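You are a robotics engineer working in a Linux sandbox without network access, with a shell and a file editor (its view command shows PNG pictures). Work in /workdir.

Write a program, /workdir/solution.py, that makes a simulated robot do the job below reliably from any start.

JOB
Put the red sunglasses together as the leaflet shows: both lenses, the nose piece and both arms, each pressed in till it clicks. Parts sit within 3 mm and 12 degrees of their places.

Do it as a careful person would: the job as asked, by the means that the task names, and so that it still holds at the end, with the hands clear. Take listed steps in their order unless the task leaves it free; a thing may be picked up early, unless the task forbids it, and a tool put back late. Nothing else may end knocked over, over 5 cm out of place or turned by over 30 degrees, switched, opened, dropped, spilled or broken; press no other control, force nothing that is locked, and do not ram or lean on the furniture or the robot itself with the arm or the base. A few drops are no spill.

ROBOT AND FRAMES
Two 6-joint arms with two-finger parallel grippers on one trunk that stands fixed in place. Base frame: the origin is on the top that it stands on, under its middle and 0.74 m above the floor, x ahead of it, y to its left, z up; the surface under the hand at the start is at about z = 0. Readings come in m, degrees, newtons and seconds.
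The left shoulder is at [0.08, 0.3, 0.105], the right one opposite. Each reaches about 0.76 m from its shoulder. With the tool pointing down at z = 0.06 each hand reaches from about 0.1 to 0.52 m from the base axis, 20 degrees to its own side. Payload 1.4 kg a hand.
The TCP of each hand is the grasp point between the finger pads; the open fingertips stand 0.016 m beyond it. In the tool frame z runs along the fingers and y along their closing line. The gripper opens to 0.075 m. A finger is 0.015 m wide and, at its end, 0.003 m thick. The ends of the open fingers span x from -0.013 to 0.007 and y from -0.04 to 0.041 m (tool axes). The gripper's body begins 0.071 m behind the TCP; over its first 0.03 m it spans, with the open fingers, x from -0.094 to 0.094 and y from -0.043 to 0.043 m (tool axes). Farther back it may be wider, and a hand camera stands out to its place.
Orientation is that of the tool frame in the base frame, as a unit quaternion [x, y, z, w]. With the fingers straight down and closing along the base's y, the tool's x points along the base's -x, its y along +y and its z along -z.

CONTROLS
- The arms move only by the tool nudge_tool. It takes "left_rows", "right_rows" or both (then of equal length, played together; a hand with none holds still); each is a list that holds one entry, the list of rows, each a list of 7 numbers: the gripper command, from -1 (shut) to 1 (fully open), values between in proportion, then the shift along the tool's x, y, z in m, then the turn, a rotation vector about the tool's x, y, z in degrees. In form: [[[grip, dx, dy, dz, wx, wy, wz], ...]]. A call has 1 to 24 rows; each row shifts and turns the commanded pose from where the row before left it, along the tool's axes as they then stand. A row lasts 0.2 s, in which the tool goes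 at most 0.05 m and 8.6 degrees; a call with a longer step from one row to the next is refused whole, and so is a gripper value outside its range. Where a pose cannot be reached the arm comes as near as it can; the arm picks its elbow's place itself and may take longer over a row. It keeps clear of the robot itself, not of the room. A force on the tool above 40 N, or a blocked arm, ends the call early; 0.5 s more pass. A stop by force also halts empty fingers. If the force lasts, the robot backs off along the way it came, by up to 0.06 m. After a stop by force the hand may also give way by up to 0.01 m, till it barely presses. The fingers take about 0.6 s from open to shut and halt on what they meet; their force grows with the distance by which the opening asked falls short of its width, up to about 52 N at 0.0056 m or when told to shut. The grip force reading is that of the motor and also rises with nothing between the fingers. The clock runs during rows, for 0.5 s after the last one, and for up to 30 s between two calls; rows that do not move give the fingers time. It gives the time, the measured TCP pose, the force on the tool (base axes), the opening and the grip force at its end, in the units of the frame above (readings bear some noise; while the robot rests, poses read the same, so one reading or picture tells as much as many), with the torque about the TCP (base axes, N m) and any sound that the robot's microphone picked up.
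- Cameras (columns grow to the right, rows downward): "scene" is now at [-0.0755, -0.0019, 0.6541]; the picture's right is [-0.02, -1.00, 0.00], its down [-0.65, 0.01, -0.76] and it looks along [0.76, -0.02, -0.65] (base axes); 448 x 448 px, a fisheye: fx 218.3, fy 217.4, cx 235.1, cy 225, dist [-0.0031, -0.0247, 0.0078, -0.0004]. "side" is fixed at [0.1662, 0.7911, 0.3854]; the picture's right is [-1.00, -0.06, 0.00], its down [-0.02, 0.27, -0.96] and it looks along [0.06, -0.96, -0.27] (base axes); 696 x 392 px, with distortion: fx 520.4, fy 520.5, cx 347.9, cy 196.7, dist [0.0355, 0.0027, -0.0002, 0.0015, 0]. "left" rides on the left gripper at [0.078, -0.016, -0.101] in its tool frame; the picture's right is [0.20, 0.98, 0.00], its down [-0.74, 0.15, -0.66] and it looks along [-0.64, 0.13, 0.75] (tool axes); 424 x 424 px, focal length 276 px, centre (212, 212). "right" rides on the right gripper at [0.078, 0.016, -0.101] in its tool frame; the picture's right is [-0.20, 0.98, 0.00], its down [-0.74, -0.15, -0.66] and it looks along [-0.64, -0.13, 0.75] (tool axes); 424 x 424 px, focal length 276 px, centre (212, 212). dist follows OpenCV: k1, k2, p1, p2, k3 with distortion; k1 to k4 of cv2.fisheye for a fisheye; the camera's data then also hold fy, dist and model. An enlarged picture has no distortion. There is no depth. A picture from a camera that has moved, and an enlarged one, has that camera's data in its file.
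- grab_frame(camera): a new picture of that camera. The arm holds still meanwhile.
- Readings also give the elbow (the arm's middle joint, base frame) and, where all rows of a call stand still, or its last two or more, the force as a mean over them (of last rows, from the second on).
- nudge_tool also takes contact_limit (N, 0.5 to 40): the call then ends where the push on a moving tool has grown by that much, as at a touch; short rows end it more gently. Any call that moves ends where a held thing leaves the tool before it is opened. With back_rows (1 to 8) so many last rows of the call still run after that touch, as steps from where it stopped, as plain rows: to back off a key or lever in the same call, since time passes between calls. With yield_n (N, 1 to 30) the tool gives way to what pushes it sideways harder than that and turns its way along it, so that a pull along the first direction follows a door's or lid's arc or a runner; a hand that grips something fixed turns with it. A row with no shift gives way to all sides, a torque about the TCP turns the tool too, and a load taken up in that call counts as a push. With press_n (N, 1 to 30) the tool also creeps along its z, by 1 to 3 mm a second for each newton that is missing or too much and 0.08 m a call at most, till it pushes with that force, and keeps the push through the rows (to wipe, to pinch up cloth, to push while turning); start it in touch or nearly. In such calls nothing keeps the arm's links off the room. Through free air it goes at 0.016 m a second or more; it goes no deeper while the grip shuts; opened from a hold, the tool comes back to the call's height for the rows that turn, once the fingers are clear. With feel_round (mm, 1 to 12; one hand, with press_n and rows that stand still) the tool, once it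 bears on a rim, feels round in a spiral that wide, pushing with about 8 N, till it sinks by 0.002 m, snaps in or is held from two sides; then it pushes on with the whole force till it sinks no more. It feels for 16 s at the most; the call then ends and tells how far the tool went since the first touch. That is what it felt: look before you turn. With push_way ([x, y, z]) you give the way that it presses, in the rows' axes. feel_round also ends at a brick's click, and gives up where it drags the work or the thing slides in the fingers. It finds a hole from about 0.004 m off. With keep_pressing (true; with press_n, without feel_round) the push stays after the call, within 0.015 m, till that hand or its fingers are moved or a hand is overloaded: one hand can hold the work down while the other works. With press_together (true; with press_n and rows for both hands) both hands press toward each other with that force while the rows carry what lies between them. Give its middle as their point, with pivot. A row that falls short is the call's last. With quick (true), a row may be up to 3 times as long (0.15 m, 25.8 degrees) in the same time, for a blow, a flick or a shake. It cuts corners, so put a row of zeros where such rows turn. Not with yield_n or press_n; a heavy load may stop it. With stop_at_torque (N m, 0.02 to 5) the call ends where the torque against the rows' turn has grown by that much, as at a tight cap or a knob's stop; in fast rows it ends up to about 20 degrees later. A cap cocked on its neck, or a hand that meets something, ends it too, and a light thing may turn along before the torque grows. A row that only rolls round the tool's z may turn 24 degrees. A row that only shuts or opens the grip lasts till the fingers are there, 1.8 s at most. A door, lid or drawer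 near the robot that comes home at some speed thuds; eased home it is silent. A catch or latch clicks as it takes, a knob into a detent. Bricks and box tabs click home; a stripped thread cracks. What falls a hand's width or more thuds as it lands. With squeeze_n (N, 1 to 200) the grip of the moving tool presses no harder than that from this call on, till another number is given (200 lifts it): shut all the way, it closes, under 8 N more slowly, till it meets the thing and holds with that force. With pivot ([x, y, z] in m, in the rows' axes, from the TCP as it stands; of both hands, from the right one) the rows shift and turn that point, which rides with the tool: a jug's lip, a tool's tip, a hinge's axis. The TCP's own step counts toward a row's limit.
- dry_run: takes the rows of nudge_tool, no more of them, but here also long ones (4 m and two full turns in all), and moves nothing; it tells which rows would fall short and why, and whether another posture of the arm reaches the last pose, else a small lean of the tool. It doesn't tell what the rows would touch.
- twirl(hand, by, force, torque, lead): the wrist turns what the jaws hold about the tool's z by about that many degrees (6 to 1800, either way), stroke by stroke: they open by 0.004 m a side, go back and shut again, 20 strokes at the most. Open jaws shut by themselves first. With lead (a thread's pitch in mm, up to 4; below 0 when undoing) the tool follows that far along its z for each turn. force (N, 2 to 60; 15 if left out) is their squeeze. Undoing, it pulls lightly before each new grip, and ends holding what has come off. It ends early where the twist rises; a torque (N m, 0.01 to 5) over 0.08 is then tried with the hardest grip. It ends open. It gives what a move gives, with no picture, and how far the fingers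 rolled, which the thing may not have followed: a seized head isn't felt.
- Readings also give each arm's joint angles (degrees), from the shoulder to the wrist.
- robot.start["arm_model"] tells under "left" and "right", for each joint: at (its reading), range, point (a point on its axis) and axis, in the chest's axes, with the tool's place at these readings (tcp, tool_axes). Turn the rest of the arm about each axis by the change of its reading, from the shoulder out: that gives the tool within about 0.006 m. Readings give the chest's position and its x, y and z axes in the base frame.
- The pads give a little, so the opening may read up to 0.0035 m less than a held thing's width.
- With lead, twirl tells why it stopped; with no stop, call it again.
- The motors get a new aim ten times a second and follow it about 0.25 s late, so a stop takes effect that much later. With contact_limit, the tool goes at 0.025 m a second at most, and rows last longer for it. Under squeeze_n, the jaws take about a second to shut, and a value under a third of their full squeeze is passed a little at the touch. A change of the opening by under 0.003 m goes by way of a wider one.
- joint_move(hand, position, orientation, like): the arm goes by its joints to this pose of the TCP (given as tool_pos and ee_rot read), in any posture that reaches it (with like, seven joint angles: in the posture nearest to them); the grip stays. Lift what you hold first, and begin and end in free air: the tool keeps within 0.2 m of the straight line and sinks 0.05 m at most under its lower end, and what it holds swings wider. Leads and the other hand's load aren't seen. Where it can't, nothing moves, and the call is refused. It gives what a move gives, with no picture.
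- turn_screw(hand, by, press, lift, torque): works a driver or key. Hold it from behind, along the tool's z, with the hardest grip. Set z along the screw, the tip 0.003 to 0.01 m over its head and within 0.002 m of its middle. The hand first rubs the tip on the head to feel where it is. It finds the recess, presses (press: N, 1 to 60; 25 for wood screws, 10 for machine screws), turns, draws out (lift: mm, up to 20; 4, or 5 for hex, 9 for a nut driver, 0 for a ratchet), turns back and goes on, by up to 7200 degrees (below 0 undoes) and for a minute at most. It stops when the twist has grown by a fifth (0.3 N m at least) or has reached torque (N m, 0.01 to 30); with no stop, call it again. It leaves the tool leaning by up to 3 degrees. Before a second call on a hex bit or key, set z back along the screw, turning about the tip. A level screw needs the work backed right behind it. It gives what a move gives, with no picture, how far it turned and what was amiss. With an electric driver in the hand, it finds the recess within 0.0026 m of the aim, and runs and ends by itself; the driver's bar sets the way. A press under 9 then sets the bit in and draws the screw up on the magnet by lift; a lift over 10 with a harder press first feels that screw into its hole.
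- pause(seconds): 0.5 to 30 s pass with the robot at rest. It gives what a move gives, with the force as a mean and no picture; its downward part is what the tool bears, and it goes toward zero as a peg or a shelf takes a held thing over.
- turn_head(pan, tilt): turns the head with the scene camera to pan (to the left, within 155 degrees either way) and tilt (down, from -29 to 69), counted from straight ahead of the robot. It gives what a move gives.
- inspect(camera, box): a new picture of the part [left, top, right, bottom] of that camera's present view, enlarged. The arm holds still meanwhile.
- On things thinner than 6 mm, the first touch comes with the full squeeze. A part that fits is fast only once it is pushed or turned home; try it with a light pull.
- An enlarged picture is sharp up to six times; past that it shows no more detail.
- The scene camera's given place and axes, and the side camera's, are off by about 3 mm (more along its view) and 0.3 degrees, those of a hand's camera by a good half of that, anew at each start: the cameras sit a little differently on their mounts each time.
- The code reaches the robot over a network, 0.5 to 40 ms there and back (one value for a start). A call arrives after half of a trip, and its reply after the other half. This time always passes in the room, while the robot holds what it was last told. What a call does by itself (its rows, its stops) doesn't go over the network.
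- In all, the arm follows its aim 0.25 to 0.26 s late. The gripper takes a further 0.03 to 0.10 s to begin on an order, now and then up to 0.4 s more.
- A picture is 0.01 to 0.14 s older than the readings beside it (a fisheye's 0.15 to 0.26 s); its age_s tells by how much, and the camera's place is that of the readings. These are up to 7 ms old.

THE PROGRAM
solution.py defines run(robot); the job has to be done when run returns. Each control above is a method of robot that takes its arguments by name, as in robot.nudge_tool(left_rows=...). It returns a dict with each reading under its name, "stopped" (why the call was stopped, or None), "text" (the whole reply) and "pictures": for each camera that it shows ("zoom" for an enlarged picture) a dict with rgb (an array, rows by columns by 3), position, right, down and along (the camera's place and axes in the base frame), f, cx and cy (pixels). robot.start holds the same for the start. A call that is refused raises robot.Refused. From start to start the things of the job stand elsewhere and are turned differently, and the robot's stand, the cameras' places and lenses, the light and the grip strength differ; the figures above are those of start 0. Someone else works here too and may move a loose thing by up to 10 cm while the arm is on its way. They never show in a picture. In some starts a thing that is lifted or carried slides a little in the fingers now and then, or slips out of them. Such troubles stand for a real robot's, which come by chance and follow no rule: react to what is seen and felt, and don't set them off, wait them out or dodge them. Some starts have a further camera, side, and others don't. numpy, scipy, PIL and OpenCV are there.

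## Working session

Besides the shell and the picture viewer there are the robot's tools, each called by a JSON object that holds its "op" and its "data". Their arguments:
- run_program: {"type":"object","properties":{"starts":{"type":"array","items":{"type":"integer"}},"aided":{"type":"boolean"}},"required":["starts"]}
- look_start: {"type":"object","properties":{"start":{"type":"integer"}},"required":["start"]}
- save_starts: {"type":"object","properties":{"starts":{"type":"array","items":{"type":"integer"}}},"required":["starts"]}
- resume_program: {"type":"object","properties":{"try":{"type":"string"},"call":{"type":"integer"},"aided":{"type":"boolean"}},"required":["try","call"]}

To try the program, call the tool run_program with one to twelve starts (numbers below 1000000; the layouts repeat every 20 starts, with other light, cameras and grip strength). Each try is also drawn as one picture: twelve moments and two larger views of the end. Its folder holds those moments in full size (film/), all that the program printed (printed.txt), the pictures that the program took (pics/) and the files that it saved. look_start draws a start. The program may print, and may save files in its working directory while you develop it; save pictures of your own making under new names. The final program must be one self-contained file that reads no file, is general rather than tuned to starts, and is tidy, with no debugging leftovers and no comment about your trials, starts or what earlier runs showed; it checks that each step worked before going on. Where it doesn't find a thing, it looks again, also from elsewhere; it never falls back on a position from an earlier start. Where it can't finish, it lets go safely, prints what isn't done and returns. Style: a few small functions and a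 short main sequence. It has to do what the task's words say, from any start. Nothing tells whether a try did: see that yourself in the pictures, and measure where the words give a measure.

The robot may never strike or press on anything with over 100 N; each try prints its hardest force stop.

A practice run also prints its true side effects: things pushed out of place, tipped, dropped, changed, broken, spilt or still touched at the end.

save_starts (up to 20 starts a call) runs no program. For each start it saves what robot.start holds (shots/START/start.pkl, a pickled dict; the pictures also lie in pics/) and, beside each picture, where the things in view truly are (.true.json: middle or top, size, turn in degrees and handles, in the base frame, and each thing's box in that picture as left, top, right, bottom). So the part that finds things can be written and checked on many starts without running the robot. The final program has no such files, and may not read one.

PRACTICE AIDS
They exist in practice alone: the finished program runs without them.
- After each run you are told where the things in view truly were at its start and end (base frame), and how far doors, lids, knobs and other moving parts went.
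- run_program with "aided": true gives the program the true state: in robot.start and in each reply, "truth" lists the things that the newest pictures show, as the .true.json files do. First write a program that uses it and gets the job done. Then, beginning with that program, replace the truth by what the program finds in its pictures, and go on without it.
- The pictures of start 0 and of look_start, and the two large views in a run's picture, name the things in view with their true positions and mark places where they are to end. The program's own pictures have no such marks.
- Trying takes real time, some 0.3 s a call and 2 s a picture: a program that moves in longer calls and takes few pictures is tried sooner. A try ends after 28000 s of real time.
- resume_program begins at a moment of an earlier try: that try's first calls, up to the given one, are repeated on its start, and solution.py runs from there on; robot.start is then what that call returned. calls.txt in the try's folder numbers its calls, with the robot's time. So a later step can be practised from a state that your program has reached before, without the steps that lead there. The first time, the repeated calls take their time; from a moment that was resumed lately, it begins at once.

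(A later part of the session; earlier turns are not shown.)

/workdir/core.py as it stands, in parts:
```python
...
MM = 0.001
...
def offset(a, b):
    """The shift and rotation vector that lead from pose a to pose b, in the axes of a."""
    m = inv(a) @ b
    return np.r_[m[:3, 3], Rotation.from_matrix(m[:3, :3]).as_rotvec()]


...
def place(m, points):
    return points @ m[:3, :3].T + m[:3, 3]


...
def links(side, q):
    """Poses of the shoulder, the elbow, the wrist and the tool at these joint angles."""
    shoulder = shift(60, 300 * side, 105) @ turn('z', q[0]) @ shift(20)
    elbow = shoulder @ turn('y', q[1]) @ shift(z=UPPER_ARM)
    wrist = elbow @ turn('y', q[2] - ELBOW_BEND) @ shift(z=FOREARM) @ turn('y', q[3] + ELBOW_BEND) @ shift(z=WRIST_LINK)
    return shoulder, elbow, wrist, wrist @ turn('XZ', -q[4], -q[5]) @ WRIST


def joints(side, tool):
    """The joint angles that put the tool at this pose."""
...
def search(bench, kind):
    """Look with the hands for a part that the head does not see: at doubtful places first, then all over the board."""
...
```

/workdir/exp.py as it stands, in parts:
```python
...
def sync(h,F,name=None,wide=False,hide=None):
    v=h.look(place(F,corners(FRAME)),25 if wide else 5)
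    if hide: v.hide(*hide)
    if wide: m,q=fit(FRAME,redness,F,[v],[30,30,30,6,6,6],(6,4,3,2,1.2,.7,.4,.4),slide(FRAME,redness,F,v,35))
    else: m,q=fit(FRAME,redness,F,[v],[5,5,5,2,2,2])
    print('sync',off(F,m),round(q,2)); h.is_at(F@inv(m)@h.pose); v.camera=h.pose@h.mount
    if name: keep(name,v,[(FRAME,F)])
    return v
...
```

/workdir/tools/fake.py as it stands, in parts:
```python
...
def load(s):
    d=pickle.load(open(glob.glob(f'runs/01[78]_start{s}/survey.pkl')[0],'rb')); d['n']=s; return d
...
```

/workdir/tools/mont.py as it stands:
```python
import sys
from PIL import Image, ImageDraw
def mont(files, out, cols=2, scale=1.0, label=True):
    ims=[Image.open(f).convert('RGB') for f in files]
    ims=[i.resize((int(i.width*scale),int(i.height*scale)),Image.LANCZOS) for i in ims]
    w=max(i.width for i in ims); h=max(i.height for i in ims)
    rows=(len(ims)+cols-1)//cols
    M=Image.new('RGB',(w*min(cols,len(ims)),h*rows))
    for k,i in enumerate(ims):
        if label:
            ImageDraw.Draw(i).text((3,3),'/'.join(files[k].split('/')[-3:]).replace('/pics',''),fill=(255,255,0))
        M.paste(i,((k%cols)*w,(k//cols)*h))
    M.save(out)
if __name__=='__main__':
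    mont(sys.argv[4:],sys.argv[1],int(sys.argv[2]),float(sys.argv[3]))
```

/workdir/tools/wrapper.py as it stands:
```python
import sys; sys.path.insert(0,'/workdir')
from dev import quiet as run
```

```bash
cd /workdir
for s in 36 38; do echo == $s; grep -n -A22 'fit_part  right lens' runs/024_start$s/log.txt | head -30 | cut -c1-200; done
```

```text
== 36
59:[127 t137] fit_part  right lens
60-Trying again: no way to take the right lens.
61-[127 t137] back_off 
62-[138] survey frame [221.3 -26.6   8. ] [-0.   0.  -0.1]; arm [301.7 114.4  12. ] [-0.5 -0.3  0.1]; arm [ 301.5 -167.5   12. ] [-1.7 -0.3  0.2]; nose piece [290.8 157.    8. ] [-0.   0.  93.9] hints
63:[138 t147] fit_part  right lens
64-[141 t155] go_and_watch left [274.8 207.8  44.9] [179.8  24.8 105. ]
65-   049_thing l q0.83 [ 3.11 -1.2  -2.67] [ 0.3  0.  -0.4]
66-[146 t163] go_and_watch right [386.4 -92.4  45.1] [179.8  25.  -59.7]
67-[149 t167] go_and_watch right [264.1 -64.3  60.9] [179.4   9.9 -30.5]
68-[152 t170] go_and_watch right [145.4 -55.6  45.8] [179.8  24.8 -15.1]
69-[158 t183] go_and_watch left [386.1 170.4  43.3] [-179.7   25.1   59.8]
70-   050_thing l q0.90 [-2.36  2.08  8.18] [ 0.1  0.2 -0.2]
71-[164 t190] go_and_watch left [252.4 125.   77.3] [-179.7   -9.9   15. ]
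72-[166 t192] go_and_watch left [133.8 127.4  61.8] [179.9   9.7  14.8]
73-[171 t204] go_and_watch right [ 394.4 -247.    95.2] [179.8  10.  -59.8]
74-   051_thing r q1.00 [-0.44 -2.2  -3.04] [-0.4  0.5  0.1]
75-[175 t207] go_and_watch right [ 235.8 -270.8   67.5] [180.   24.6 -75.6]
76-Trying again: no way to take the right lens.
77-[183 t212] back_off 
78-[192] survey frame [221.3 -26.6   8. ] [-0.   0.  -0.1]; arm [301.6 114.5  12. ] [-0.3 -0.3 -0.5]; arm [ 301.4 -167.5   12. ] [-1.7 -0.2  0.3]; nose piece [290.8 157.    8. ] [-0.   0.  93.7] hints
79:[192 t217] fit_part  right lens
80-[194 t224] go_and_watch left [276.  207.7  45. ] [179.7  25.  104.6]
81-   052_thing l q0.84 [ 2.46 -1.5  -4.46] [-0.  -0.2  0.3]
82-[200 t234] go_and_watch right [385.1 -91.   45.6] [179.8  25.  -60. ]
83-[203 t237] go_and_watch right [264.4 -64.8  63. ] [179.6  10.  -30.8]
84-Trying again: no way to take the right lens.
85-[204 t237] back_off 
86-[215] survey frame [221.3 -26.6   8. ] [-0.   0.  -0.1]; arm [301.7 114.4  12. ] [-0.4 -0.4 -0.2]; arm [ 301.4 -167.6   12. ] [-1.7 -0.1  0.3]; nose piece [290.8 157.    8. ] [-0.   0.  93.6] hints
87:[215 t245] fit_part  right lens
88-[217 t252] go_and_watch left [312.  238.   94.1] [-179.8    9.9   74.7]
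== 38
60:[116 t126] fit_part  right lens
61-Trying again: no way to take the right lens.
62-[116 t126] back_off 
63-[128] survey frame [281.  -35.5   8. ] [-0.1 -0.   0. ]; arm [360.  105.6  12. ] [-1.3 -0.8  1. ]; arm [ 363.3 -175.8   12. ] [-1.9 -0.6 -0.1]; nose piece [89.5 68.8  0. ] [   0.    -0.  -155.7] hi
64:[128 t136] fit_part  right lens
65-[130 t144] go_and_watch left [459.8 184.7  58. ] [180.   24.9 119.8]
66-[132 t145] go_and_watch left [460.4 155.8  58.6] [-180.    25.2  119.3]
67-[136 t152] go_and_watch right [427.2 -95.3  62.1] [179.9  10.1 -75.2]
68-[138 t155] go_and_watch right [326.3 -75.2  59.8] [-179.9   10.2  -30. ]
69-[142 t159] go_and_watch right [196.  -82.7  45.9] [-179.8   24.8  -30.1]
70-[147 t171] go_and_watch left [401.8 211.   66.6] [-179.8   24.6   90.9]
71-   053_thing l q0.95 [ 3.23 -8.64  4.31] [ 0.1 -0.6 -0.7]
72-[155 t180] go_and_watch left [306.3 119.8  77.4] [-179.9   -9.7   30.1]
73-[157 t182] go_and_watch left [194.  116.7  61.2] [-180.    10.    15.4]
74-[161 t193] go_and_watch right [ 431.4 -264.3   94. ] [179.8   9.3 -75.4]
75-   054_thing r q0.99 [-8.77  5.57 -6.19] [-0.2  0.4  0.6]
76-[164 t195] go_and_watch right [ 295.9 -281.4   67.5] [-179.9   24.7  -74.5]
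77-[167 t198] go_and_watch right [ 187.4 -207.1   61.9] [179.9  10.2 -30. ]
78-[171 t208] go_and_watch left [408.1 262.   76.5] [-179.8   -9.8   90.9]
79-[174 t211] go_and_watch left [299.  254.9  77.9] [179.7  -9.6  45.1]
80-[183 t227] go_and_watch right [ 388.1 -313.4   78.8] [ 179.5   -9.9 -135.6]
81-[185 t232] go_and_watch right [ 302.8 -266.    77.3] [-179.9   -9.3   75.7]
82-Trying again: no lens is to be seen.
83-[191 t236] back_off 
84-[200] survey frame [281.  -35.5   8. ] [-0.1 -0.   0. ]; arm [360.2 105.7  12. ] [-1.2 -1.   0.4]; arm [ 363.2 -175.9   12. ] [-2.1 -0.5  0.4]; nose piece [89.3 68.7  0. ] [   0.    -0.  -155.6] hi
85:[200 t241] fit_part  right lens
86-[202 t248] go_and_watch left [459.7 174.1  58.4] [179.8  24.8 119.6]
87-[207 t256] go_and_watch right [424.9 -95.6  62.8] [180.    9.9 -74.8]
88-[209 t259] go_and_watch right [327.6 -73.7  60.1] [-179.7   10.   -29.8]
89-[213 t263] go_and_watch right [195.5 -81.6  45.7] [-179.7   24.8  -29.6]
```

```bash
cd /workdir; for s in 29; do echo == $s; grep -A32 'fit_part  right lens' runs/024_start$s/log.txt | head -34 | cut -c1-160; done; echo == 31;  grep -A22 'fit_part  nose' runs/024_start31/log.txt | head -24 | cut -c1-200; head -1 runs/024_start31/log.txt | cut -c300-
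```

```text
== 29
[62 t67] fit_part  right lens
[62 t67] plan right grip 0 at [ 194.6 -128.6   18.8] [0.  0.  0.7] stop False
[62 t67] hover right
   029_thing r q0.94 [-4.12  3.95  2.01] [ 0.  -0.4 -0.8]
   030_thing r q0.90 [-0.3   0.36 -0.41] [0.8 0.  0.1]
   031_thing r q0.93 [ 0.31 -0.36  0.06] [ 0.2  0.4 -0.2]
   032_thing r q0.85 [-0.02 -0.32  0.05] [-0.1 -0.  -0.1]
[82 t87] take w 38.4 held [ 0.25 -0.55 -0.35] [-0.  -0.  -0.2]
   033_frame r q0.96 [-0.29 -1.    0.16] [0.4 0.2 0.2]
[86 t94] go_and_watch left [190.7 162.3  74.7] [-179.7   35.5   89.8]
   035_frame r q0.96 [ 0.16 -0.14 -0.51] [-0.3 -0.  -0.1]
   037_frame l q0.93 [0.69 2.34 5.69] [ 0.1 -1.   0.5]
   039_load r q0.49 [-0.02  0.55  0.07] [-0.2 -0.   0. ]
   040_load r q0.71 [-0.85 -0.3   2.11] [-0.7  0.5  2. ]
[88 t94] sight_load True err [ 0.02  1.45 34.45] [-0.4  0.   2. ]
   043_load r q0.69 [ 0.18  0.07 -0.16] [ 0.3 -0.   0. ]
   044_load r q0.70 [ 0.19  0.09 -0.16] [ 0.3 -0.1  0.1]
[91 t95] sight_load False err [-1.32  0.45 23.52] [-0.7  0.4  1.4]
   047_load r q0.70 [ 0.14  0.1  -0.22] [ 0.3  0.  -0. ]
   048_load r q0.70 [ 0.18  0.11 -0.22] [ 0.3  0.  -0.2]
[94 t96] sight_load False err [-1.37  0.49 22.69] [-0.8  0.3  1.4]
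   051_load r q0.72 [ 0.17  0.12 -0.23] [ 0.3 -0.  -0. ]
   052_load r q0.70 [ 0.19  0.13 -0.24] [ 0.3 -0.  -0. ]
[97 t97] sight_load False err [-1.32  0.43 22.64] [-0.8  0.4  1.3]
   055_load r q0.70 [ 0.17  0.12 -0.22] [ 0.3 -0.  -0. ]
   056_load r q0.72 [ 0.19  0.12 -0.22] [ 0.3 -0.1 -0.2]
[100 t98] sight_load False err [-1.37  0.38 22.57] [-0.8  0.3  1.4]
   059_load r q0.72 [ 0.14  0.1  -0.23] [ 0.3 -0.1 -0. ]
   060_load r q0.71 [ 0.16  0.11 -0.23] [ 0.3 -0.2 -0.1]
[103 t99] sight_load False err [-1.34  0.35 22.48] [-0.8  0.4  1.4]
   063_load r q0.71 [ 0.14  0.15 -0.23] [ 0.3 -0.  -0.1]
   064_load r q0.71 [ 0.16  0.15 -0.23] [ 0.4 -0.1 -0.5]
[106 t100] sight_load False err [-1.41  0.38 22.41] [-0.8  0.4  1.2]
--
== 31
[110 t124] fit_part  nose piece
[113 t131] go_and_watch right [198.1 -92.4  61.2] [-179.7    9.6  -30.5]
[121 t145] go_and_watch right [412.1 -88.2  65.3] [-179.7   10.1  -74.7]
[123 t148] go_and_watch right [312.5 -65.2  59.7] [-179.9   10.3  -30. ]
[127 t152] go_and_watch right [183.2 -71.3  46.5] [-179.5   24.8  -29.8]
[128 t152] plan right grip 30 at [153.1 -49.3   0.6] [-8.1 -4.1 74.9] stop False
[128 t152] hover right
   049_thing r q0.29 [ 2.94 -5.64 18.1 ] [-3.2  6.5  4.3]
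Trying again: the nose piece is not where it was.
[132 t162] back_off 
[143] survey frame [268.9 -29.1   8. ] [0.  0.2 0.3]; arm [349.7 110.8  12. ] [-0.4 -0.5  0.6]; arm [ 348.1 -169.5   12. ] [-1.6 -0.7 -0.2] hints [('nose piece', array([151., -56.,   7.])), ('nose pie
[143 t170] fit_part  nose piece
[145 t182] go_and_watch right [193.3 -94.9  61. ] [179.7  10.4 -29.8]
[150 t192] go_and_watch left [453.1 307.4  63.4] [ 179.7    9.6 -179.6]
[155 t198] go_and_watch right [412.2 -88.4  62.5] [-179.5    9.8  -75.2]
[157 t201] go_and_watch right [312.  -66.   59.6] [-180.    10.5  -29.8]
[161 t206] go_and_watch right [183.1 -71.8  45.4] [-179.9   24.8  -30. ]
[166 t220] go_and_watch left [432.5 167.1  44.9] [179.7  24.9  59.3]
   050_thing l q0.94 [ 0.13 -5.16  5.34] [ 0.1  0.4 -2.1]
[172 t227] go_and_watch left [295.1 129.9  79.1] [179.9 -10.7  29.8]
[174 t230] go_and_watch left [181.  127.9  61.9] [179.9  10.3  15.5]
[178 t241] go_and_watch right [ 415.  -257.4   95.9] [179.6   9.5 -75.5]
   051_thing r q0.97 [ 0.14  5.48 -3.88] [-0.2  0.9 -0.8]
[183 t249] go_and_watch right [235.3 -76.4  57.5] [-179.6   10.4  120. ]
rray([ 27., 265.,  10.]))]
```

```bash
cd /workdir; for s in 36 38; do echo == $s; head -60 runs/024_start$s/log.txt | grep -v '_frame\|_thing'| cut -c1-150 | head -42; done
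```

```text
== 36
[8] survey frame [221.3 -26.8   8. ] [-0.   0.  -0.1]; arm [301.7 114.4  12. ] [-0.5 -0.3  0.1]; arm [ 301.5 -167.5   12. ] [-1.6 -0.3  0.2]; lens [19
[12 t12] go_and_watch left [237.6   4.9  80.8] [179.6  -9.6  45.1]
[15 t16] go_and_watch right [ 190.1 -241.1   94.5] [-179.8   24.7  -90.4]
[16 t16] fit_part  left lens
[16 t16] plan left grip 1 at [191.9 124.3  18.8] [0.  0.  0.6] stop False
[16 t16] hover left
[37 t36] take w 37.9 held [ 0.24 -0.08 -0.39] [ 0.1 -0.   0. ]
[42 t44] go_and_watch right [ 196.6 -173.8   73.1] [-180.    34.7  -89.6]
   015_load l q0.51 [-0.3   0.54  0.24] [-0.2  0.  -0. ]
   016_load l q0.73 [-0.65  0.11  1.7 ] [ 2.4  1.5 -1.1]
[44 t44] sight_load True err [-2.89 -1.38 31.57] [ 1.4  0.6 -1. ]
   019_load l q0.69 [ 0.33 -0.35 -0.39] [-0.4  0.2 -0. ]
   020_load l q0.68 [ 0.37 -0.38 -0.41] [-0.5  0.3 -0. ]
[47 t47] sight_load False err [0.84 1.62 7.84] [1.  0.6 0. ]
   023_load l q0.63 [ 0.28 -0.35 -0.32] [-0.2  0.1  0.1]
   024_load l q0.65 [ 0.34 -0.37 -0.33] [-0.2  0.1  0.9]
[50 t49] sight_load False err [ 0.48 -0.71  6.58] [-0.2 -0.   0.1]
   027_load l q0.65 [ 0.31 -0.4  -0.34] [-0.3  0.1  0. ]
   028_load l q0.63 [ 0.37 -0.43 -0.34] [-0.4  0.   0.4]
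[53 t51] sight_load False err [-0.1   0.65  6.46] [-0.1  0.1  0.2]
[64 t65] clicks 5 False  F [-0.7, 2.4, 0.2] [221.8   8.5  39.3] [179.7   0.5  90.6]
[65 t66] clicks 8 False  F [-0.5, 2.2, 0.1] [221.8   8.5  39.3] [179.7   0.5  90.6]
[66 t66] clicks 12 False  F [-1.3, 2.4, 0.6] [221.8   8.5  39.3] [179.7   0.5  90.6]
Trying again: the left lens does not go in.
[66 t66] back_off 
[82] survey frame [221.3 -26.6   8. ] [-0.   0.  -0.1]; arm [301.7 114.4  12. ] [-0.5 -0.3  0.1]; arm [ 301.5 -167.5   12. ] [-1.7 -0.3  0.2]; lens [2
[82 t84] fit_part  left lens
[82 t84] plan right grip 0 at [ 191.9 -178.    18.8] [-0.   0.1  0.1] stop False
[82 t84] hover right
[102 t106] take w 38.1 held [ 0.48 -0.47 -0.18] [-0.2  0.1 -0.2]
[105 t113] go_and_watch left [298.1 207.3  98. ] [-179.8   24.6   60.6]
   039_load r q0.46 [-0.3   0.54 -0.08] [-0.4  0.1  0. ]
   040_load r q0.57 [-0.6  -0.72  2.3 ] [-1.4 -0.2 -1.2]
[107 t113] sight_load True err [ 1.18  0.05 34.48] [-3.2 -0.5 -1.1]
   043_load r q0.39 [ 0.09  0.19 -0.3 ] [-0.1  0.2 -0. ]
   044_load r q0.61 [ 0.63  0.49 -0.76] [1.7 1.1 2.1]
[110 t116] sight_load False err [-2.27 -1.6   9.28] [ 0.6  0.3 -0.4]
   047_load r q0.43 [0.4  0.03 0.11] [0.1 0.1 0.1]
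   048_load r q0.66 [ 0.14  0.59 -1.75] [-1.3  0.5  2.9]
[113 t118] sight_load False err [-0.42  0.16  6.  ] [ 0.6  0.4 -0.1]
[114] !! nudge_tool None ['heard: snap'] [2.5, -0.3, 0.7] [1.1, 3.5, 6.8]
[124 t133] clicks 5 True heard: snap F [0.0, 0.8, 5.7] [221.9   8.   31.6] [-179.6    0.3  -90.2]
== 38
[8] survey frame [281.4 -35.4   8. ] [-0.1  0.1  0.5]; arm [360.  105.6  12. ] [-1.3 -0.7  1. ]; arm [ 363.3 -175.8   12. ] [-1.9 -0.5 -0.1]; lens [ 2
[12 t14] go_and_watch left [287.1   5.3  81.7] [-179.8  -10.3   60.1]
[15 t18] go_and_watch right [ 247.2 -263.6  130.5] [-179.6   24.9  -90.2]
[16 t18] fit_part  left lens
[16 t18] plan left grip 1 at [250.4 114.9  18.8] [-0.   0.   0.4] stop False
[16 t18] hover left
[38 t39] take w 38.1 held [0.2  0.08 0.11] [-0.1  0.   0.1]
[43 t46] go_and_watch right [ 252.  -181.7   74.1] [179.1  35.5 -90.4]
   015_load l q0.68 [-0.29  0.25  0.5 ] [ 0.5 -0.  -0. ]
   016_load l q0.74 [-0.35  0.27  0.32] [ 1.2 -0.1 -0.6]
[45 t46] sight_load True err [ 5.77  0.44 34.17] [-0.5 -0.4 -0.1]
   019_load l q0.62 [ 0.31 -0.2  -0.06] [-0.3  0.4  0.1]
   020_load l q0.64 [ 0.31 -0.23 -0.07] [-0.3  0.7  0.5]
[48 t49] sight_load False err [-0.22  1.28  7.5 ] [0.3 0.5 0.2]
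   023_load l q0.77 [ 0.22 -0.28 -0.03] [-0.5  0.3  0. ]
   024_load l q0.77 [ 0.22 -0.31 -0.04] [-0.6  0.4  0. ]
[51 t51] sight_load False err [-0.66  0.22  6.57] [ 0.2  0.2 -0.1]
[54] !! nudge_tool stopped in row 5 (left hand): the held thing left the tool; the commanded pose is now the measured one [] [2.0, -2.0, 0.8] [0.2, 0.
Trying again: the left hand was stopped.
[54 t55] back_off 
[68] survey frame [281.  -35.4   8. ] [-0.1  0.1  0.2]; arm [360.  105.6  12. ] [-1.4 -0.7  1. ]; arm [ 363.3 -175.8   12. ] [-2.  -0.6 -0.1]; lens [2
[68 t69] fit_part  left lens
[68 t69] plan right grip 0 at [ 253.4 -186.7   18.8] [-0.  -0.   1.9] stop False
[68 t69] hover right
[87 t91] take w 38.2 held [-0.75  0.37  0.31] [ 0.4  0.1 -0.1]
[90 t98] go_and_watch left [301.2 178.1  72.4] [180.   35.   75.4]
   035_load r q0.27 [ 0.36  0.06 -0.21] [-0.4  0.1  0.1]
   036_load r q0.57 [ 0.3  -1.61  1.92] [-2.7  2.5  0.6]
[92 t98] sight_load True err [-9.67  2.   31.5 ] [-2.5 -1.8  0.2]
   039_load r q0.56 [-0.05  0.24 -0.  ] [ 0.  -0.2 -0.2]
   040_load r q0.59 [ 0.59  1.45 -2.25] [-0.  -1.3 -0.8]
[95 t100] sight_load False err [ 3.6  -2.38 10.21] [ 0.2  0.9 -0.6]
   043_load r q0.55 [ 0.37 -0.28  0.22] [-0.3 -0.2  0.1]
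   044_load r q0.59 [ 0.5  -0.34  0.22] [-0.4 -0.9  0.8]
[98 t102] sight_load False err [-2.25  0.92  5.81] [0.2 1.4 0.4]
   047_load r q0.55 [ 0.28 -0.12  0.17] [-0.5 -0.2 -0. ]
   048_load r q0.65 [ 0.77  0.36 -1.04] [ 2.4 -0.6  0.7]
[101 t105] sight_load False err [-1.18  1.33  5.91] [ 0.3  0.2 -0. ]
   051_load r q0.58 [ 0.21  0.07 -0.13] [-0.1 -0.1  0.1]
   052_load r q0.66 [ 0.71  0.85 -1.05] [ 2.3 -0.2 -0.1]
[104 t107] sight_load False err [-0.25  0.16  6.01] [ 0.1  0.2 -0.3]
[113] !! nudge_tool None ['heard: snap'] [1.2, 0.8, -0.1] [1.8, 2.0, 5.4]
```

```bash
cd /workdir; for s in 20 21 23 30; do echo == $s; grep -B4 'Trying' runs/024_start$s/log.txt | cut -c1-140; done
cat > solution.py <<'E'
def run(robot):
    print(robot.start['text'][-900:])
    g=-1
    r=robot.nudge_tool(right_rows=[[[g,0,0,0.002,0,0,0]]*3]); print([l for l in r['text'].split('\n') if not l.startswith(('left_','chest','head'))])
    r=robot.dry_run(right_rows=[[[g,0,0,0.002,0,0,0]]*3]); print(r['text'][:600])
E
```

```text
== 20
   045_thing r q0.93 [ 2.97  2.07 -1.66] [ 0.3 -0.2 -2.1]
   046_thing r q0.94 [0.3  0.34 1.02] [-0.5  0.   0. ]
   047_thing r q0.93 [0.31 0.43 0.04] [-0.2 -0.   0.1]
   048_thing r q0.92 [-0.25 -0.04 -0.1 ] [-0.1 -0.1  0. ]
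Trying again: the nose piece was not caught (width 12.9 mm).
--
[148 t155] plan right grip 0 at [ 325.3 -147.3    8. ] [-0.  0. 35.] stop False
[148 t155] hover right
   049_thing r q0.94 [-4.1  -0.53 -0.51] [-0.1  0.   1.9]
   050_thing r q0.00 [-0.  0.  0.] [ 0.  0. -0.]
Trying again: the nose piece is not where it was.
== 21
   009_frame l q0.97 [-0.23 -0.82 -0.74] [-0.3 -1.3  0.3]
[40 t46] go_and_watch right [ 200.3 -158.8  104. ] [-179.7   25.1 -104.4]
   011_frame l q0.97 [-0.02  0.34  0.06] [ 0.1 -0.   0. ]
   013_frame r q0.33 [ 7.65 33.4   0.05] [1.4 2.1 1.1]
Trying again: the frame is not where it was.
== 23
[113 t124] fit_part  nose piece
[113 t124] plan left grip 3 at [71.2 53.9  0. ] [ -0.1   0.  -37.6] stop False
[113 t124] hover left
   049_thing l q0.01 [ 0.79 -6.8   0.12] [0.  0.  0.5]
Trying again: the nose piece is not where it was.
== 30
   061_thing r q0.90 [ 0.89 -2.33 -8.65] [0.7 0.  1.5]
   062_thing r q0.91 [-0.25 -0.04  1.01] [-0.3  0.3 -0.5]
   063_thing r q0.92 [-0.26  0.15  0.02] [ 0.1  0.3 -0.1]
   064_thing r q0.89 [ 0.36 -1.01 -0.17] [ 0.1  0.1 -0. ]
Trying again: the nose piece was not caught (width 13.2 mm).
--
   065_thing r q0.88 [0.43 0.88 0.12] [0.6 0.3 0.9]
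   066_thing r q0.86 [-0.69 -0.16  0.8 ] [-0.2  0.3  0. ]
   067_thing r q0.89 [-0.62  0.7  -0.03] [ 0.   0.1 -0.3]
   068_thing r q0.89 [ 1.25 -0.97 -0.06] [-0.   0.1  0.2]
Trying again: the nose piece was not caught (width 11.4 mm).
```

{"op": "resume_program", "data": {"try": "024_start29", "call": 92}}

```text
start 29: the program ran to its end; ended at 97 s after 2 calls; force stops 0; side effects: shades lens1 is still touched; picture: runs/025_start29/film.png
truly, at the start (base frame, m): dark lens middle [0.194, 0.17, 0.024], turned -90.0 degrees; sunglasses arm middle [0.297, 0.162, 0.08], turned -90.0 degrees; dark lens middle [0.194, -0.13, 0.024], turned -90.0 degrees; sunglasses arm middle [0.297, -0.118, 0.08], turned -90.0 degrees; nose piece middle [0.346, 0.186, 0.015], turned -154.0 degrees; leaflet middle [0.58, -0.068, 0.133], turned -89.0 degrees; green work board middle [0.284, 0.02, 0.019], turned -90.0 degrees; sunglasses frame middle [0.224, 0.02, 0.016], turned -90.0 degrees
truly, at the end (base frame, m): dark lens middle [0.224, 0.055, 0.012], turned -90.0 degrees; sunglasses arm middle [0.297, 0.162, 0.08], turned -90.0 degrees; dark lens middle [0.223, -0.014, 0.034], turned -91.0 degrees; sunglasses arm middle [0.297, -0.118, 0.08], turned -90.0 degrees; nose piece middle [0.346, 0.186, 0.015], turned -154.0 degrees; sunglasses frame middle [0.224, 0.02, 0.016], turned -90.0 degrees; green work board middle [0.284, 0.02, 0.019], turned -90.0 degrees; leaflet middle [0.58, -0.068, 0.133], turned -89.0 degrees
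 0.148, 0.0797]
left_ee_rot: [0.672, 0.66, -0.233, 0.243]
left_ft_force: [1.6, 0.0, 0.9]
left_moment: [0.02, 0.02, 0.01]
left_width: 0.0749
left_gripper_force: 0.1
left_joint angles: [32.6, -35.2, 0.0, 142.8, 48.2, 58.1, -51.4]
left_elbow: [-0.0506, 0.3702, 0.3183]
right_tool_pos: [0.2196, -0.0104, 0.0502]
right_ee_rot: [-0.693, 0.721, 0.007, 0.005]
right_ft_force: [-0.6, -0.1, 1.4]
right_moment: [-0.06, 0.03, 0.02]
right_width: 0.0383
right_gripper_force: 16.5
right_joint angles: [63.9, 22.7, 0.0, 94.2, 62.4, 89.5, -23.7]
right_elbow: [0.1144, -0.1901, 0.3514]
right hand out of reach, approached as far as the arm can: row 1 (row 1: the arm would meet the other arm; short by 0.004 m and 0.0 degrees)
right joints allow a turn about the tool's z of: [150.0, 0.0]
chest position: [-0.0, 0.0001, 0.105]
chest axes: [[1.0, 0.0, 0.0], [0.0, 1.0, 0.0], [0.0, 0.0, 1.0]]
head pan, tilt: [0.0, 62.0]
['t: 97.1', 'right_tool_pos: [0.2195, -0.0104, 0.0502]', 'right_ee_rot: [-0.693, 0.721, 0.006, 0.004]', 'right_ft_force: [0.0, -0.3, 2.1]', 'right_moment: [-0.02, 0.01, 0.05]', 'right_width: 0.0383', 'right_gripper_force: 16.2', 'right_joint angles: [63.9, 22.7, 0.0, 94.2, 62.4, 89.5, -23.7]', 'right_elbow: [0.1144, -0.1901, 0.3514]', "right joints allow a turn about the tool's z of: [150.0, 0.0]"]
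every row is in reach
```

```bash
cd /workdir; cp tools/wrapper.py solution.py
echo == 30; tail -75 runs/024_start30/log.txt | grep -v '_frame\|_thing'| cut -c1-150 | awk '/plan|take|load|clicks/' | head -70
```

```text
== 30
   109_load r q0.59 [-0.32  0.29 -1.38] [-0.2 -0.3 -0.1]
   110_load r q0.61 [ 1.89  3.2  -0.5 ] [ 0.1 -0.5 -0.1]
[246 t271] sight_load False err [-3.23  1.34 11.45] [-0.4  0.5 -0.3]
   113_load r q0.54 [-0.29  0.4  -1.33] [-0.2 -0.3 -0.1]
   114_load r q0.62 [-0.89  1.45 -2.47] [-4.1  3.7 -2.2]
[249 t274] sight_load False err [-0.31  1.14  8.22] [ 0.  -0.1  0. ]
   117_load r q0.51 [-0.36  0.4  -1.39] [-0.2 -0.2 -0.1]
   118_load r q0.58 [ 2.27  2.23 -0.68] [-0.1 -0.6 -2.1]
[252 t276] sight_load False err [-0.9  -0.3   8.85] [-0.1 -0.3  0.1]
   121_load r q0.14 [-0.15 -0.04 -0.25] [-0. -0. -0.]
   122_load r q0.48 [ 2.19  4.17 -1.61] [-2.6  2.  -2.7]
[255 t278] sight_load False err [1.13 0.19 8.21] [-0.1 -0.3 -0.1]
   125_load r q0.39 [-0.37  0.35 -1.26] [-0.1 -0.1 -0.1]
   126_load r q0.61 [ 2.49  2.3  -0.89] [ 0.7 -0.3 -2.2]
[258 t280] sight_load False err [-0.07  0.29  8.32] [0.1 0.  0.1]
[260 t284] clicks 5 True heard: snap F [-0.1, 2.4, 6.9] [284.7  13.5  33. ] [-179.7    4.3  -12.7]
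[264 t289] plan left grip 1 at [354.6 155.7  12. ] [-1.1 -0.5  0.4] stop False
[290 t320] take w 4.9 held [-0.09  0.23 -0.39] [ 0.2  0.3 -0.2]
   137_load l q0.90 [ 1.   -0.15 -0.06] [-0.3  0.7 -0. ]
[298 t329] sight_load True err [-0.55  1.17 24.45] [ 2.   0.3 -0.4]
   140_load l q0.95 [-0.29 -0.17  0.07] [-0.1 -0.  -0.1]
[301 t332] sight_load True err [ 2.29  0.18 11.71] [0.6 0.3 0.2]
   143_load l q0.96 [-0.16 -0.07  0.04] [-0.1 -0.1 -0.1]
[304 t334] sight_load True err [ 0.94 -0.2  11.72] [-0.4 -0.1  0. ]
   146_load l q0.95 [-0.05 -0.05  0.05] [-0.1 -0.  -0. ]
[307 t336] sight_load True err [-0.88 -1.3  12.79] [-0.4  0.1 -0.3]
   149_load l q0.97 [0.11 0.06 0.02] [-0.   0.1 -0. ]
[310 t338] sight_load True err [-1.17 -0.78 11.29] [ 0.1  0.6 -0. ]
   152_load l q0.97 [-0.3  -0.08  0.03] [ 0.  -0.2 -0. ]
[313 t340] sight_load True err [-1.31 -1.82 11.23] [-0.1 -0.   0.1]
   155_load l q0.96 [0.05 0.06 0.04] [ 0.  -0.1 -0. ]
[316 t342] sight_load True err [-0.06  0.13 11.21] [ 0.  -0.   0.1]
[318 t346] clicks 5 True heard: snap F [1.4, -1.5, 6.4] [274.   82.5  97.9] [ 179.7   11.  -179.3]
[321 t351] plan right grip 1 at [ 355.7 -126.9   12. ] [-1.6 -0.4 -0.4] stop False
[345 t379] take w 4.8 held [-0.66  0.1  -0.7 ] [-0.1  0.2  0.2]
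   166_load r q0.46 [0.5  0.15 0.  ] [0.  0.2 0. ]
   167_load r q0.99 [ 0.36 -0.61  2.53] [ 0.1  2.8 -6.9]
[351 t386] sight_load True err [-4.84  2.18 27.51] [-0.2  1.1 -6.8]
   170_load r q0.97 [-0.74  0.04 -0.13] [-0.  -0.4 -0.1]
[354 t389] sight_load True err [ 0.3  -0.53 12.39] [-0.4 -0.1 -0.8]
   173_load r q0.94 [ 0.25  0.01 -0.1 ] [ 0.   0.1 -0.1]
[357 t391] sight_load True err [ 1.17 -0.85 11.97] [-0.4 -0.1 -0.3]
   176_load r q0.97 [-0.    0.05 -0.12] [ 0.1  0.  -0.1]
[360 t393] sight_load True err [ 0.73 -0.37 12.2 ] [-0.1 -0.2 -0.1]
   179_load r q0.96 [ 0.08  0.01 -0.14] [ 0.   0.  -0.1]
[363 t395] sight_load True err [ 0.64  0.25 13.86] [0.2 0.1 0. ]
   182_load r q0.95 [-0.05  0.04 -0.13] [ 0.  -0.  -0.1]
[366 t397] sight_load True err [-0.16  0.15 10.49] [ 0.3  0.2 -0.1]
[368 t401] clicks 5 True heard: snap F [0.4, 1.2, 6.2] [273.6 -55.3  98.1] [ 179.9   12.7 -172.7]
```

```bash
cd /workdir; grep -A25 'fit_part  nose' runs/024_start30/log.txt | grep -v '_frame\|_thing' | cut -c1-150 | tail -18; python tools/mont.py view/a.png 3 0.8 runs/024_start21/013_frame.jpg runs/024_start31/049_thing.jpg runs/024_start20/050_thing.jpg
```

```text
[192 t209] plan right grip 60 at [ 296.7 -165.7    8. ] [ -0.   -0.  152.5] stop False
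[192 t209] hover right
[216 t236] take w 13.4 held [ 0.89  0.03 -0.13] [-0.   0.1 -0.1]
[222 t252] go_and_watch left [249.2 196.3  82. ] [179.4  35.   89.9]
   079_load r q0.13 [0.05 0.04 0.06] [-0. -0. -0.]
   080_load r q0.52 [-2.98 -1.75  0.33] [-1.3 -5.5 -1.5]
[224 t252] sight_load True err [-18.65   4.98  35.91] [-1.  -3.  -1.7]
   083_load r q0.36 [ 0.28  0.21 -0.44] [-0.1  0.1  0. ]
   084_load r q0.58 [ 1.2   1.33 -0.09] [-0.5  0.7 -0.8]
[227 t255] sight_load False err [-0.73 -0.13 10.5 ] [-0.9 -1.9  0.8]
   087_load r q0.30 [ 0.21  0.33 -0.59] [-0.1  0.1  0. ]
   088_load r q0.58 [4.02 4.66 0.72] [ 0.8  0.6 -0.4]
[230 t257] sight_load False err [-0.14 -1.47  9.11] [-0.2 -0.5  0.1]
   091_load r q0.37 [ 0.26  0.47 -0.7 ] [-0.2  0.1  0. ]
   092_load r q0.66 [ 1.23  1.95 -0.33] [-0.3  1.1 -1. ]
[233 t260] sight_load False err [ 0.24 -1.05  8.46] [-0.  -0.2 -0. ]
   095_load r q0.34 [ 0.24  0.36 -0.64] [-0.2  0.1 -0. ]
   096_load r q0.58 [1.43 3.78 0.29] [ 0.6  1.8 -4.4]
```

View /workdir/view/a.png

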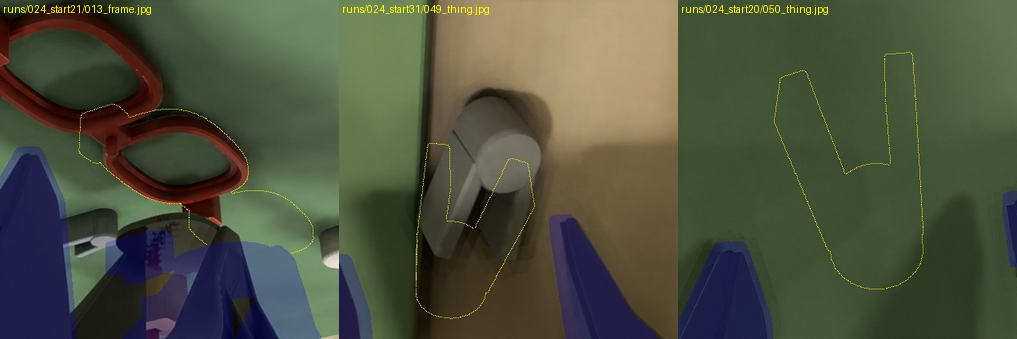

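```bash
cd /workdir; head -20 runs/024_start21/log.txt | cut -c1-120 | grep -v _thing; python tools/mont.py view/a.png 2 0.75 runs/024_start30/080_load.jpg runs/024_start30/084_load.jpg runs/024_start29/040_load.jpg runs/024_start36/019_load.jpg
```

```text
[8] survey frame [271.8 -31.8   8. ] [-0.1  0.   0.1]; arm [ 352.6 -172.3   12. ] [-1.8 -0.5  0.2]; arm [351.7 109.   12
[13 t14] go_and_watch left [237.8 -57.   80.4] [ 179.9  -10.1 -165.6]
   001_frame l q0.98 [ 1.42 -0.84  5.19] [ 0.3 -0.4  1.5]
[16 t18] go_and_watch right [ 241.5 -284.9   87.1] [-179.8   34.7  -89.9]
   003_frame r q0.84 [ 0.79 12.84  9.19] [ 2.9  4.9 -1. ]
[17 t18] fit_part  left lens
[17 t18] plan left grip 1 at [242.2 118.8  18.8] [-0.   0.  -0.5] stop False
[17 t18] hover left
[36 t40] take w 37.8 held [-0.38  0.43 -0.54] [0.3 0.3 0. ]
   009_frame l q0.97 [-0.23 -0.82 -0.74] [-0.3 -1.3  0.3]
[40 t46] go_and_watch right [ 200.3 -158.8  104. ] [-179.7   25.1 -104.4]
   011_frame l q0.97 [-0.02  0.34  0.06] [ 0.1 -0.   0. ]
   013_frame r q0.33 [ 7.65 33.4   0.05] [1.4 2.1 1.1]
Trying again: the frame is not where it was.
[42 t46] back_off 
[54] survey frame [271.8 -31.8   8. ] [-0.1  0.   0.1]; arm [ 352.6 -172.3   12. ] [-1.9 -0.5  0.2]; arm [351.7 109.   1
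```

View /workdir/view/a.png

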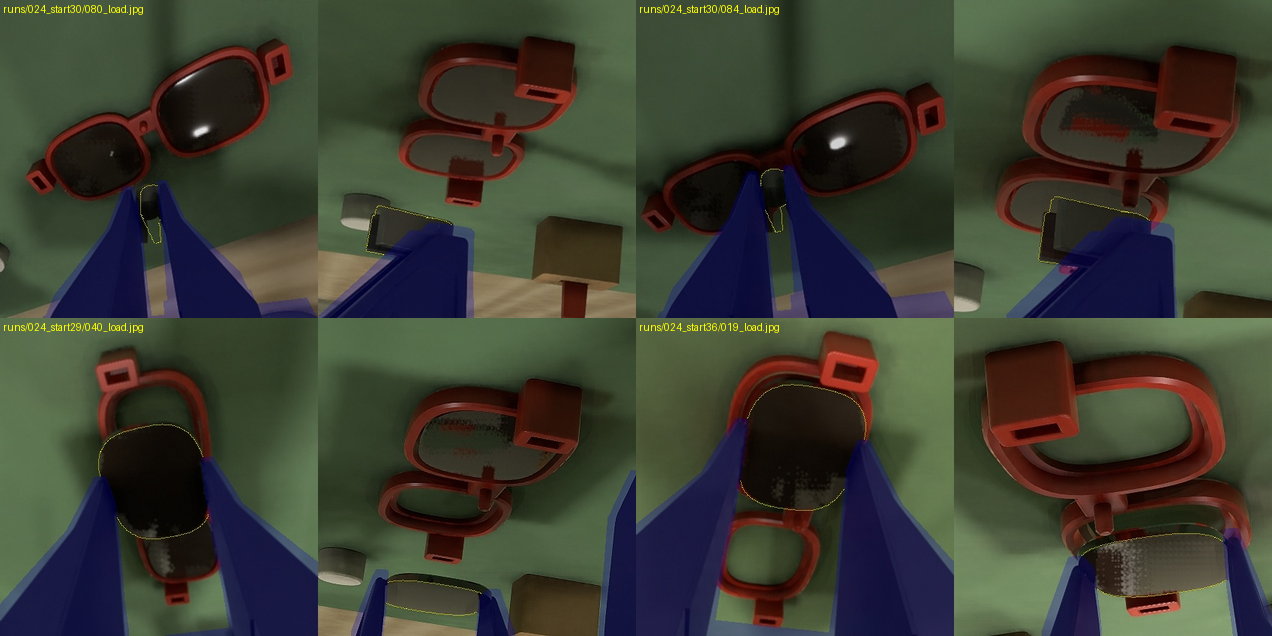

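```bash
cd /workdir; cat > tools/errmodel.py <<'E'
import sys,glob,re; sys.path.insert(0,'/workdir')
from dbg import *
from scipy.optimize import least_squares
D=[]
for d in sorted(glob.glob('runs/02[24]_start*')):
    L=pickle.load(open(d+'/sync.pkl','rb')); m=re.search(r'frame \[\s*([-\d.]+)\s+([-\d.]+)',open(d+'/log.txt').read()); F=np.array([float(m[1]),float(m[2]),8])*MM
    rows=[]
    for side,rd,p,who,q,reach,mount,kind in L:
        if q is None or q<.9 or reach>4 or kind=='nose piece': continue
        dist=norm((p@mount)[:3,3]-F) if kind=='frame' else .15
        if dist>.24: continue
        r=(side,joints(side,rd),p,kind,F if kind=='frame' else p[:3,3])
        if rows and any(x[0]==side and abs(x[1]-r[1]).max()<4 for x in rows): continue
        rows.append(r)
    D.append(rows)
def jac(side,q):
    a=links(side,q)[3]; J=np.array([offset(a,links(side,q+e*1e-3)[3])/1e-3 for e in np.eye(6)]).T
    return a,J
def grav(side,q):
    def U(q):
        s,e,w,t=links(side,q); return np.array([(s[2,3]+e[2,3])/2*1.2+(e[2,3]+w[2,3])/2*1.0+w[2,3]*.4+place(t,np.array([-.04,0,-.11]))[2]*.8])[0]*9.81
    return np.array([(U(q+e*1e-3)-U(q))/np.radians(1e-3) for e in np.eye(6)])
def build(useg):
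    n=len(D); N=n*16+6; A=[];b=[];tag=[]
    for i,rows in enumerate(D):
        for side,q,p,kind,c in rows:
            a,J=jac(side,q); R=a[:3,:3]; J=np.r_[R@J[:3],R@J[3:]]; o=offset(a,p); o=np.r_[R@o[:3],R@o[3:]]
            r=c-a[:3,3]; S=np.eye(6); S[:3,3:]=-np.cross(np.eye(3),r)*-1*-1 if 0 else np.array([[0,r[2],-r[1]],[-r[2],0,r[0]],[r[1],-r[0],0]])
            J=S@J; o=S@o; M=np.zeros((6,N)); k=i*16+(0 if side>0 else 6); M[:,k:k+6]=J
            M[:3,i*16+12:i*16+15]=np.eye(3)*MM; w=np.radians(1); M[:2,i*16+15]=w*np.array([-(c[1]),c[0]-.25]); M[5,i*16+15]=w
            if useg: M[:,-6:]=-J*grav(side,q)
            W=np.array([1/MM]*3+[1/np.radians(.4)]*3); k=6 if kind=='frame' else 3
            A+=list((M*W[:,None])[:k]); b+=list((o*W)[:k]); tag+=list(range(k))
    P=np.tile([1/2.]*12+[1/3.,1/3,1/1.,1/.4],n).tolist()+[.1]*6
    x=np.linalg.lstsq(np.r_[A,np.diag(P)],np.r_[b,np.zeros(N)],rcond=None)[0]; res=np.array(A)@x-b; tag=np.array(tag)
    print('rms',[round(res[tag==k].std()*(1 if k<3 else .4),2) for k in range(6)],'max',abs(res[tag<3]).max().round(1),'n',len(b),'g',x[-6:])
    X=x[:-6].reshape(n,16); O=X[:,:12].reshape(-1,6); print(' offs mean',O.mean(0),'sd',O.std(0),'world sd',X[:,12:].std(0)); return X
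build(0); X=build(1); print(np.round(X[:5],1)); print(grav(1,np.array([0,25,72,82,0,0.])))
E
python tools/errmodel.py
```

```text
rms [np.float64(1.15), np.float64(0.85), np.float64(1.28), np.float64(0.31), np.float64(0.9), np.float64(0.19)] max 3.8 n 831 g [-0. -0. -0. -0. -0. -0.]
 offs mean [ 0.07 -0.11  0.65 -1.28 -0.16 -0.29] sd [1.33 0.63 0.42 2.11 1.35 1.82] world sd [5.27 5.57 0.37 1.01]
rms [np.float64(1.02), np.float64(0.89), np.float64(1.18), np.float64(0.32), np.float64(0.86), np.float64(0.19)] max 3.5 n 831 g [ 0.    0.04 -0.3   1.04  3.34 -2.91]
 offs mean [ 0.08 -0.46  1.92 -1.26 -0.13 -0.27] sd [1.35 0.64 0.45 2.07 1.36 1.85] world sd [5.25 5.69 0.38 0.99]
[[-0.4 -0.5  2.  -2.6  1.1  0.4  0.7 -0.6  2.  -2.7  0.2  0.7 -3.7 -4.9 -0.4  0.2]
 [-1.4 -0.6  2.3 -3.6 -0.1 -1.  -0.4 -0.1  1.4 -0.1 -1.3  2.  -0.9 12.8 -1.4  1.4]
 [-1.1 -1.1  2.5  0.4  2.7 -0.3  0.   0.2  1.6  1.9 -1.3  0.9  9.4  2.4 -0.9  0.2]
 [ 1.3 -0.5  2.5  1.7  0.7  0.7  3.2 -0.6  1.5 -2.3 -3.3 -2.7 -3.4 -2.9 -1.3 -1.6]
 [ 0.4  0.1  1.5  0.5  1.9 -2.5  0.9 -1.5  2.5 -2.6  0.3 -1.5 -2.4 -0.9 -1.  -0.4]]
[ 0.   -7.24 -4.18 -0.    0.    0.  ]
```

```bash
cd /workdir; cat >> tools/errmodel.py <<'E'
def eq(side,q,p,kind,c):
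    a,J=jac(side,q); R=a[:3,:3]; J=np.r_[R@J[:3],R@J[3:]]; o=offset(a,p); o=np.r_[R@o[:3],R@o[3:]]
    r=c-a[:3,3]; S=np.eye(6); S[:3,3:]=np.array([[0,r[2],-r[1]],[-r[2],0,r[0]],[r[1],-r[0],0]])
    T=np.r_[np.zeros((3,3)),R]*np.radians(1); U=np.array([1/MM]*3+[57.3]*3)
    return np.c_[S@J,np.eye(6,3)*MM,S@T,np.r_[R,np.zeros((3,3))]*MM,np.eye(6,3,-3)*np.radians(1)]*U[:,None],S@o*U
for name,sd in (('joints',[1.4,.7,.7,2.2,1.4,1.8]+[1e-3]*12),('+world',[1.4,.7,.7,2.2,1.4,1.8]+[3,3,1]+[1e-3]*9),('+toolrot',[1.4,.7,.7,2.2,1.4,1.8]+[3,3,1]+[.7]*3+[1e-3]*6),('+toolshift',[1.4,.7,.7,2.2,1.4,1.8]+[3,3,1]+[.7]*3+[1.]*3+[1e-3]*3),('+worldrot',[1.4,.7,.7,2.2,1.4,1.8]+[3,3,1]+[.7]*3+[1.]*3+[.7]*3)):
    pre=[];post=[];X=[]
    for rows in D:
        for side in (1,-1):
            H=np.diag(1/np.array(sd)**2.); g=np.zeros(18); E=[]; lastq=None
            for r in rows:
                if r[0]!=side: continue
                A,b=eq(*r); k=6 if r[3]=='frame' else 3; W=np.array([1,1,1,1/.7,1/.7,1/.7])[:k]
                if lastq is not None and abs(lastq-r[1]).max()>8: pre.append((A@np.linalg.solve(H,g)-b)[:3])
                lastq=r[1]; A=A[:k]*W[:,None]; b=b[:k]*W; H=H+A.T@A; g=g+A.T@b; E.append((A,b,W))
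            x=np.linalg.solve(H,g); post+=[(A@x-b)/W for A,b,W in E if len(b)==6]; X.append(x)
    pre=np.array(pre); print(name,'pred rms',pre.std(0),'mean',pre.mean(0),'max',abs(pre).max(0),'fit',np.array(post).std(0),np.array(post).mean(0)); 
print(np.mean(X,0)); print(np.std(X,0))
E
python tools/errmodel.py | tail -7
```

```text
joints pred rms [3.13 3.15 1.91] mean [ 0.27 -0.42 -0.8 ] max [ 9.86 10.87  5.78] fit [1.44 1.07 1.18 0.57 1.04 0.38] [ 0.16 -0.06  0.36  0.02  0.6  -0.02]
+world pred rms [2.57 2.23 1.71] mean [ 0.27 -0.32 -0.72] max [9.27 6.3  4.56] fit [1.02 0.61 0.74 0.37 0.92 0.25] [ 0.05 -0.08  0.28 -0.03  0.41 -0.02]
+toolrot pred rms [2.6  2.38 1.76] mean [ 0.19 -0.29 -0.81] max [9.27 6.53 5.15] fit [0.92 0.56 0.79 0.34 0.65 0.24] [ 0.08 -0.05  0.27 -0.04  0.45 -0.01]
+toolshift pred rms [2.77 2.56 1.75] mean [ 0.22 -0.19 -0.79] max [9.24 6.62 5.08] fit [0.86 0.54 0.78 0.34 0.65 0.23] [ 0.06 -0.05  0.27 -0.03  0.44 -0.01]
+worldrot pred rms [2.85 2.63 1.77] mean [ 0.14 -0.22 -0.69] max [9.24 6.52 5.12] fit [0.68 0.52 0.59 0.25 0.54 0.18] [-0.03 -0.03  0.29 -0.01  0.16  0.01]
[ 0.14  0.15  0.4  -0.81 -0.24 -0.22 -1.16 -0.14 -0.29  0.03 -0.41 -0.04 -0.04  0.19  0.12  0.04 -0.65 -0.04]
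[0.61 0.36 0.22 1.86 1.11 1.65 6.46 3.33 0.17 0.35 0.42 0.25 0.42 0.54 0.17 0.41 0.45 0.29]
```

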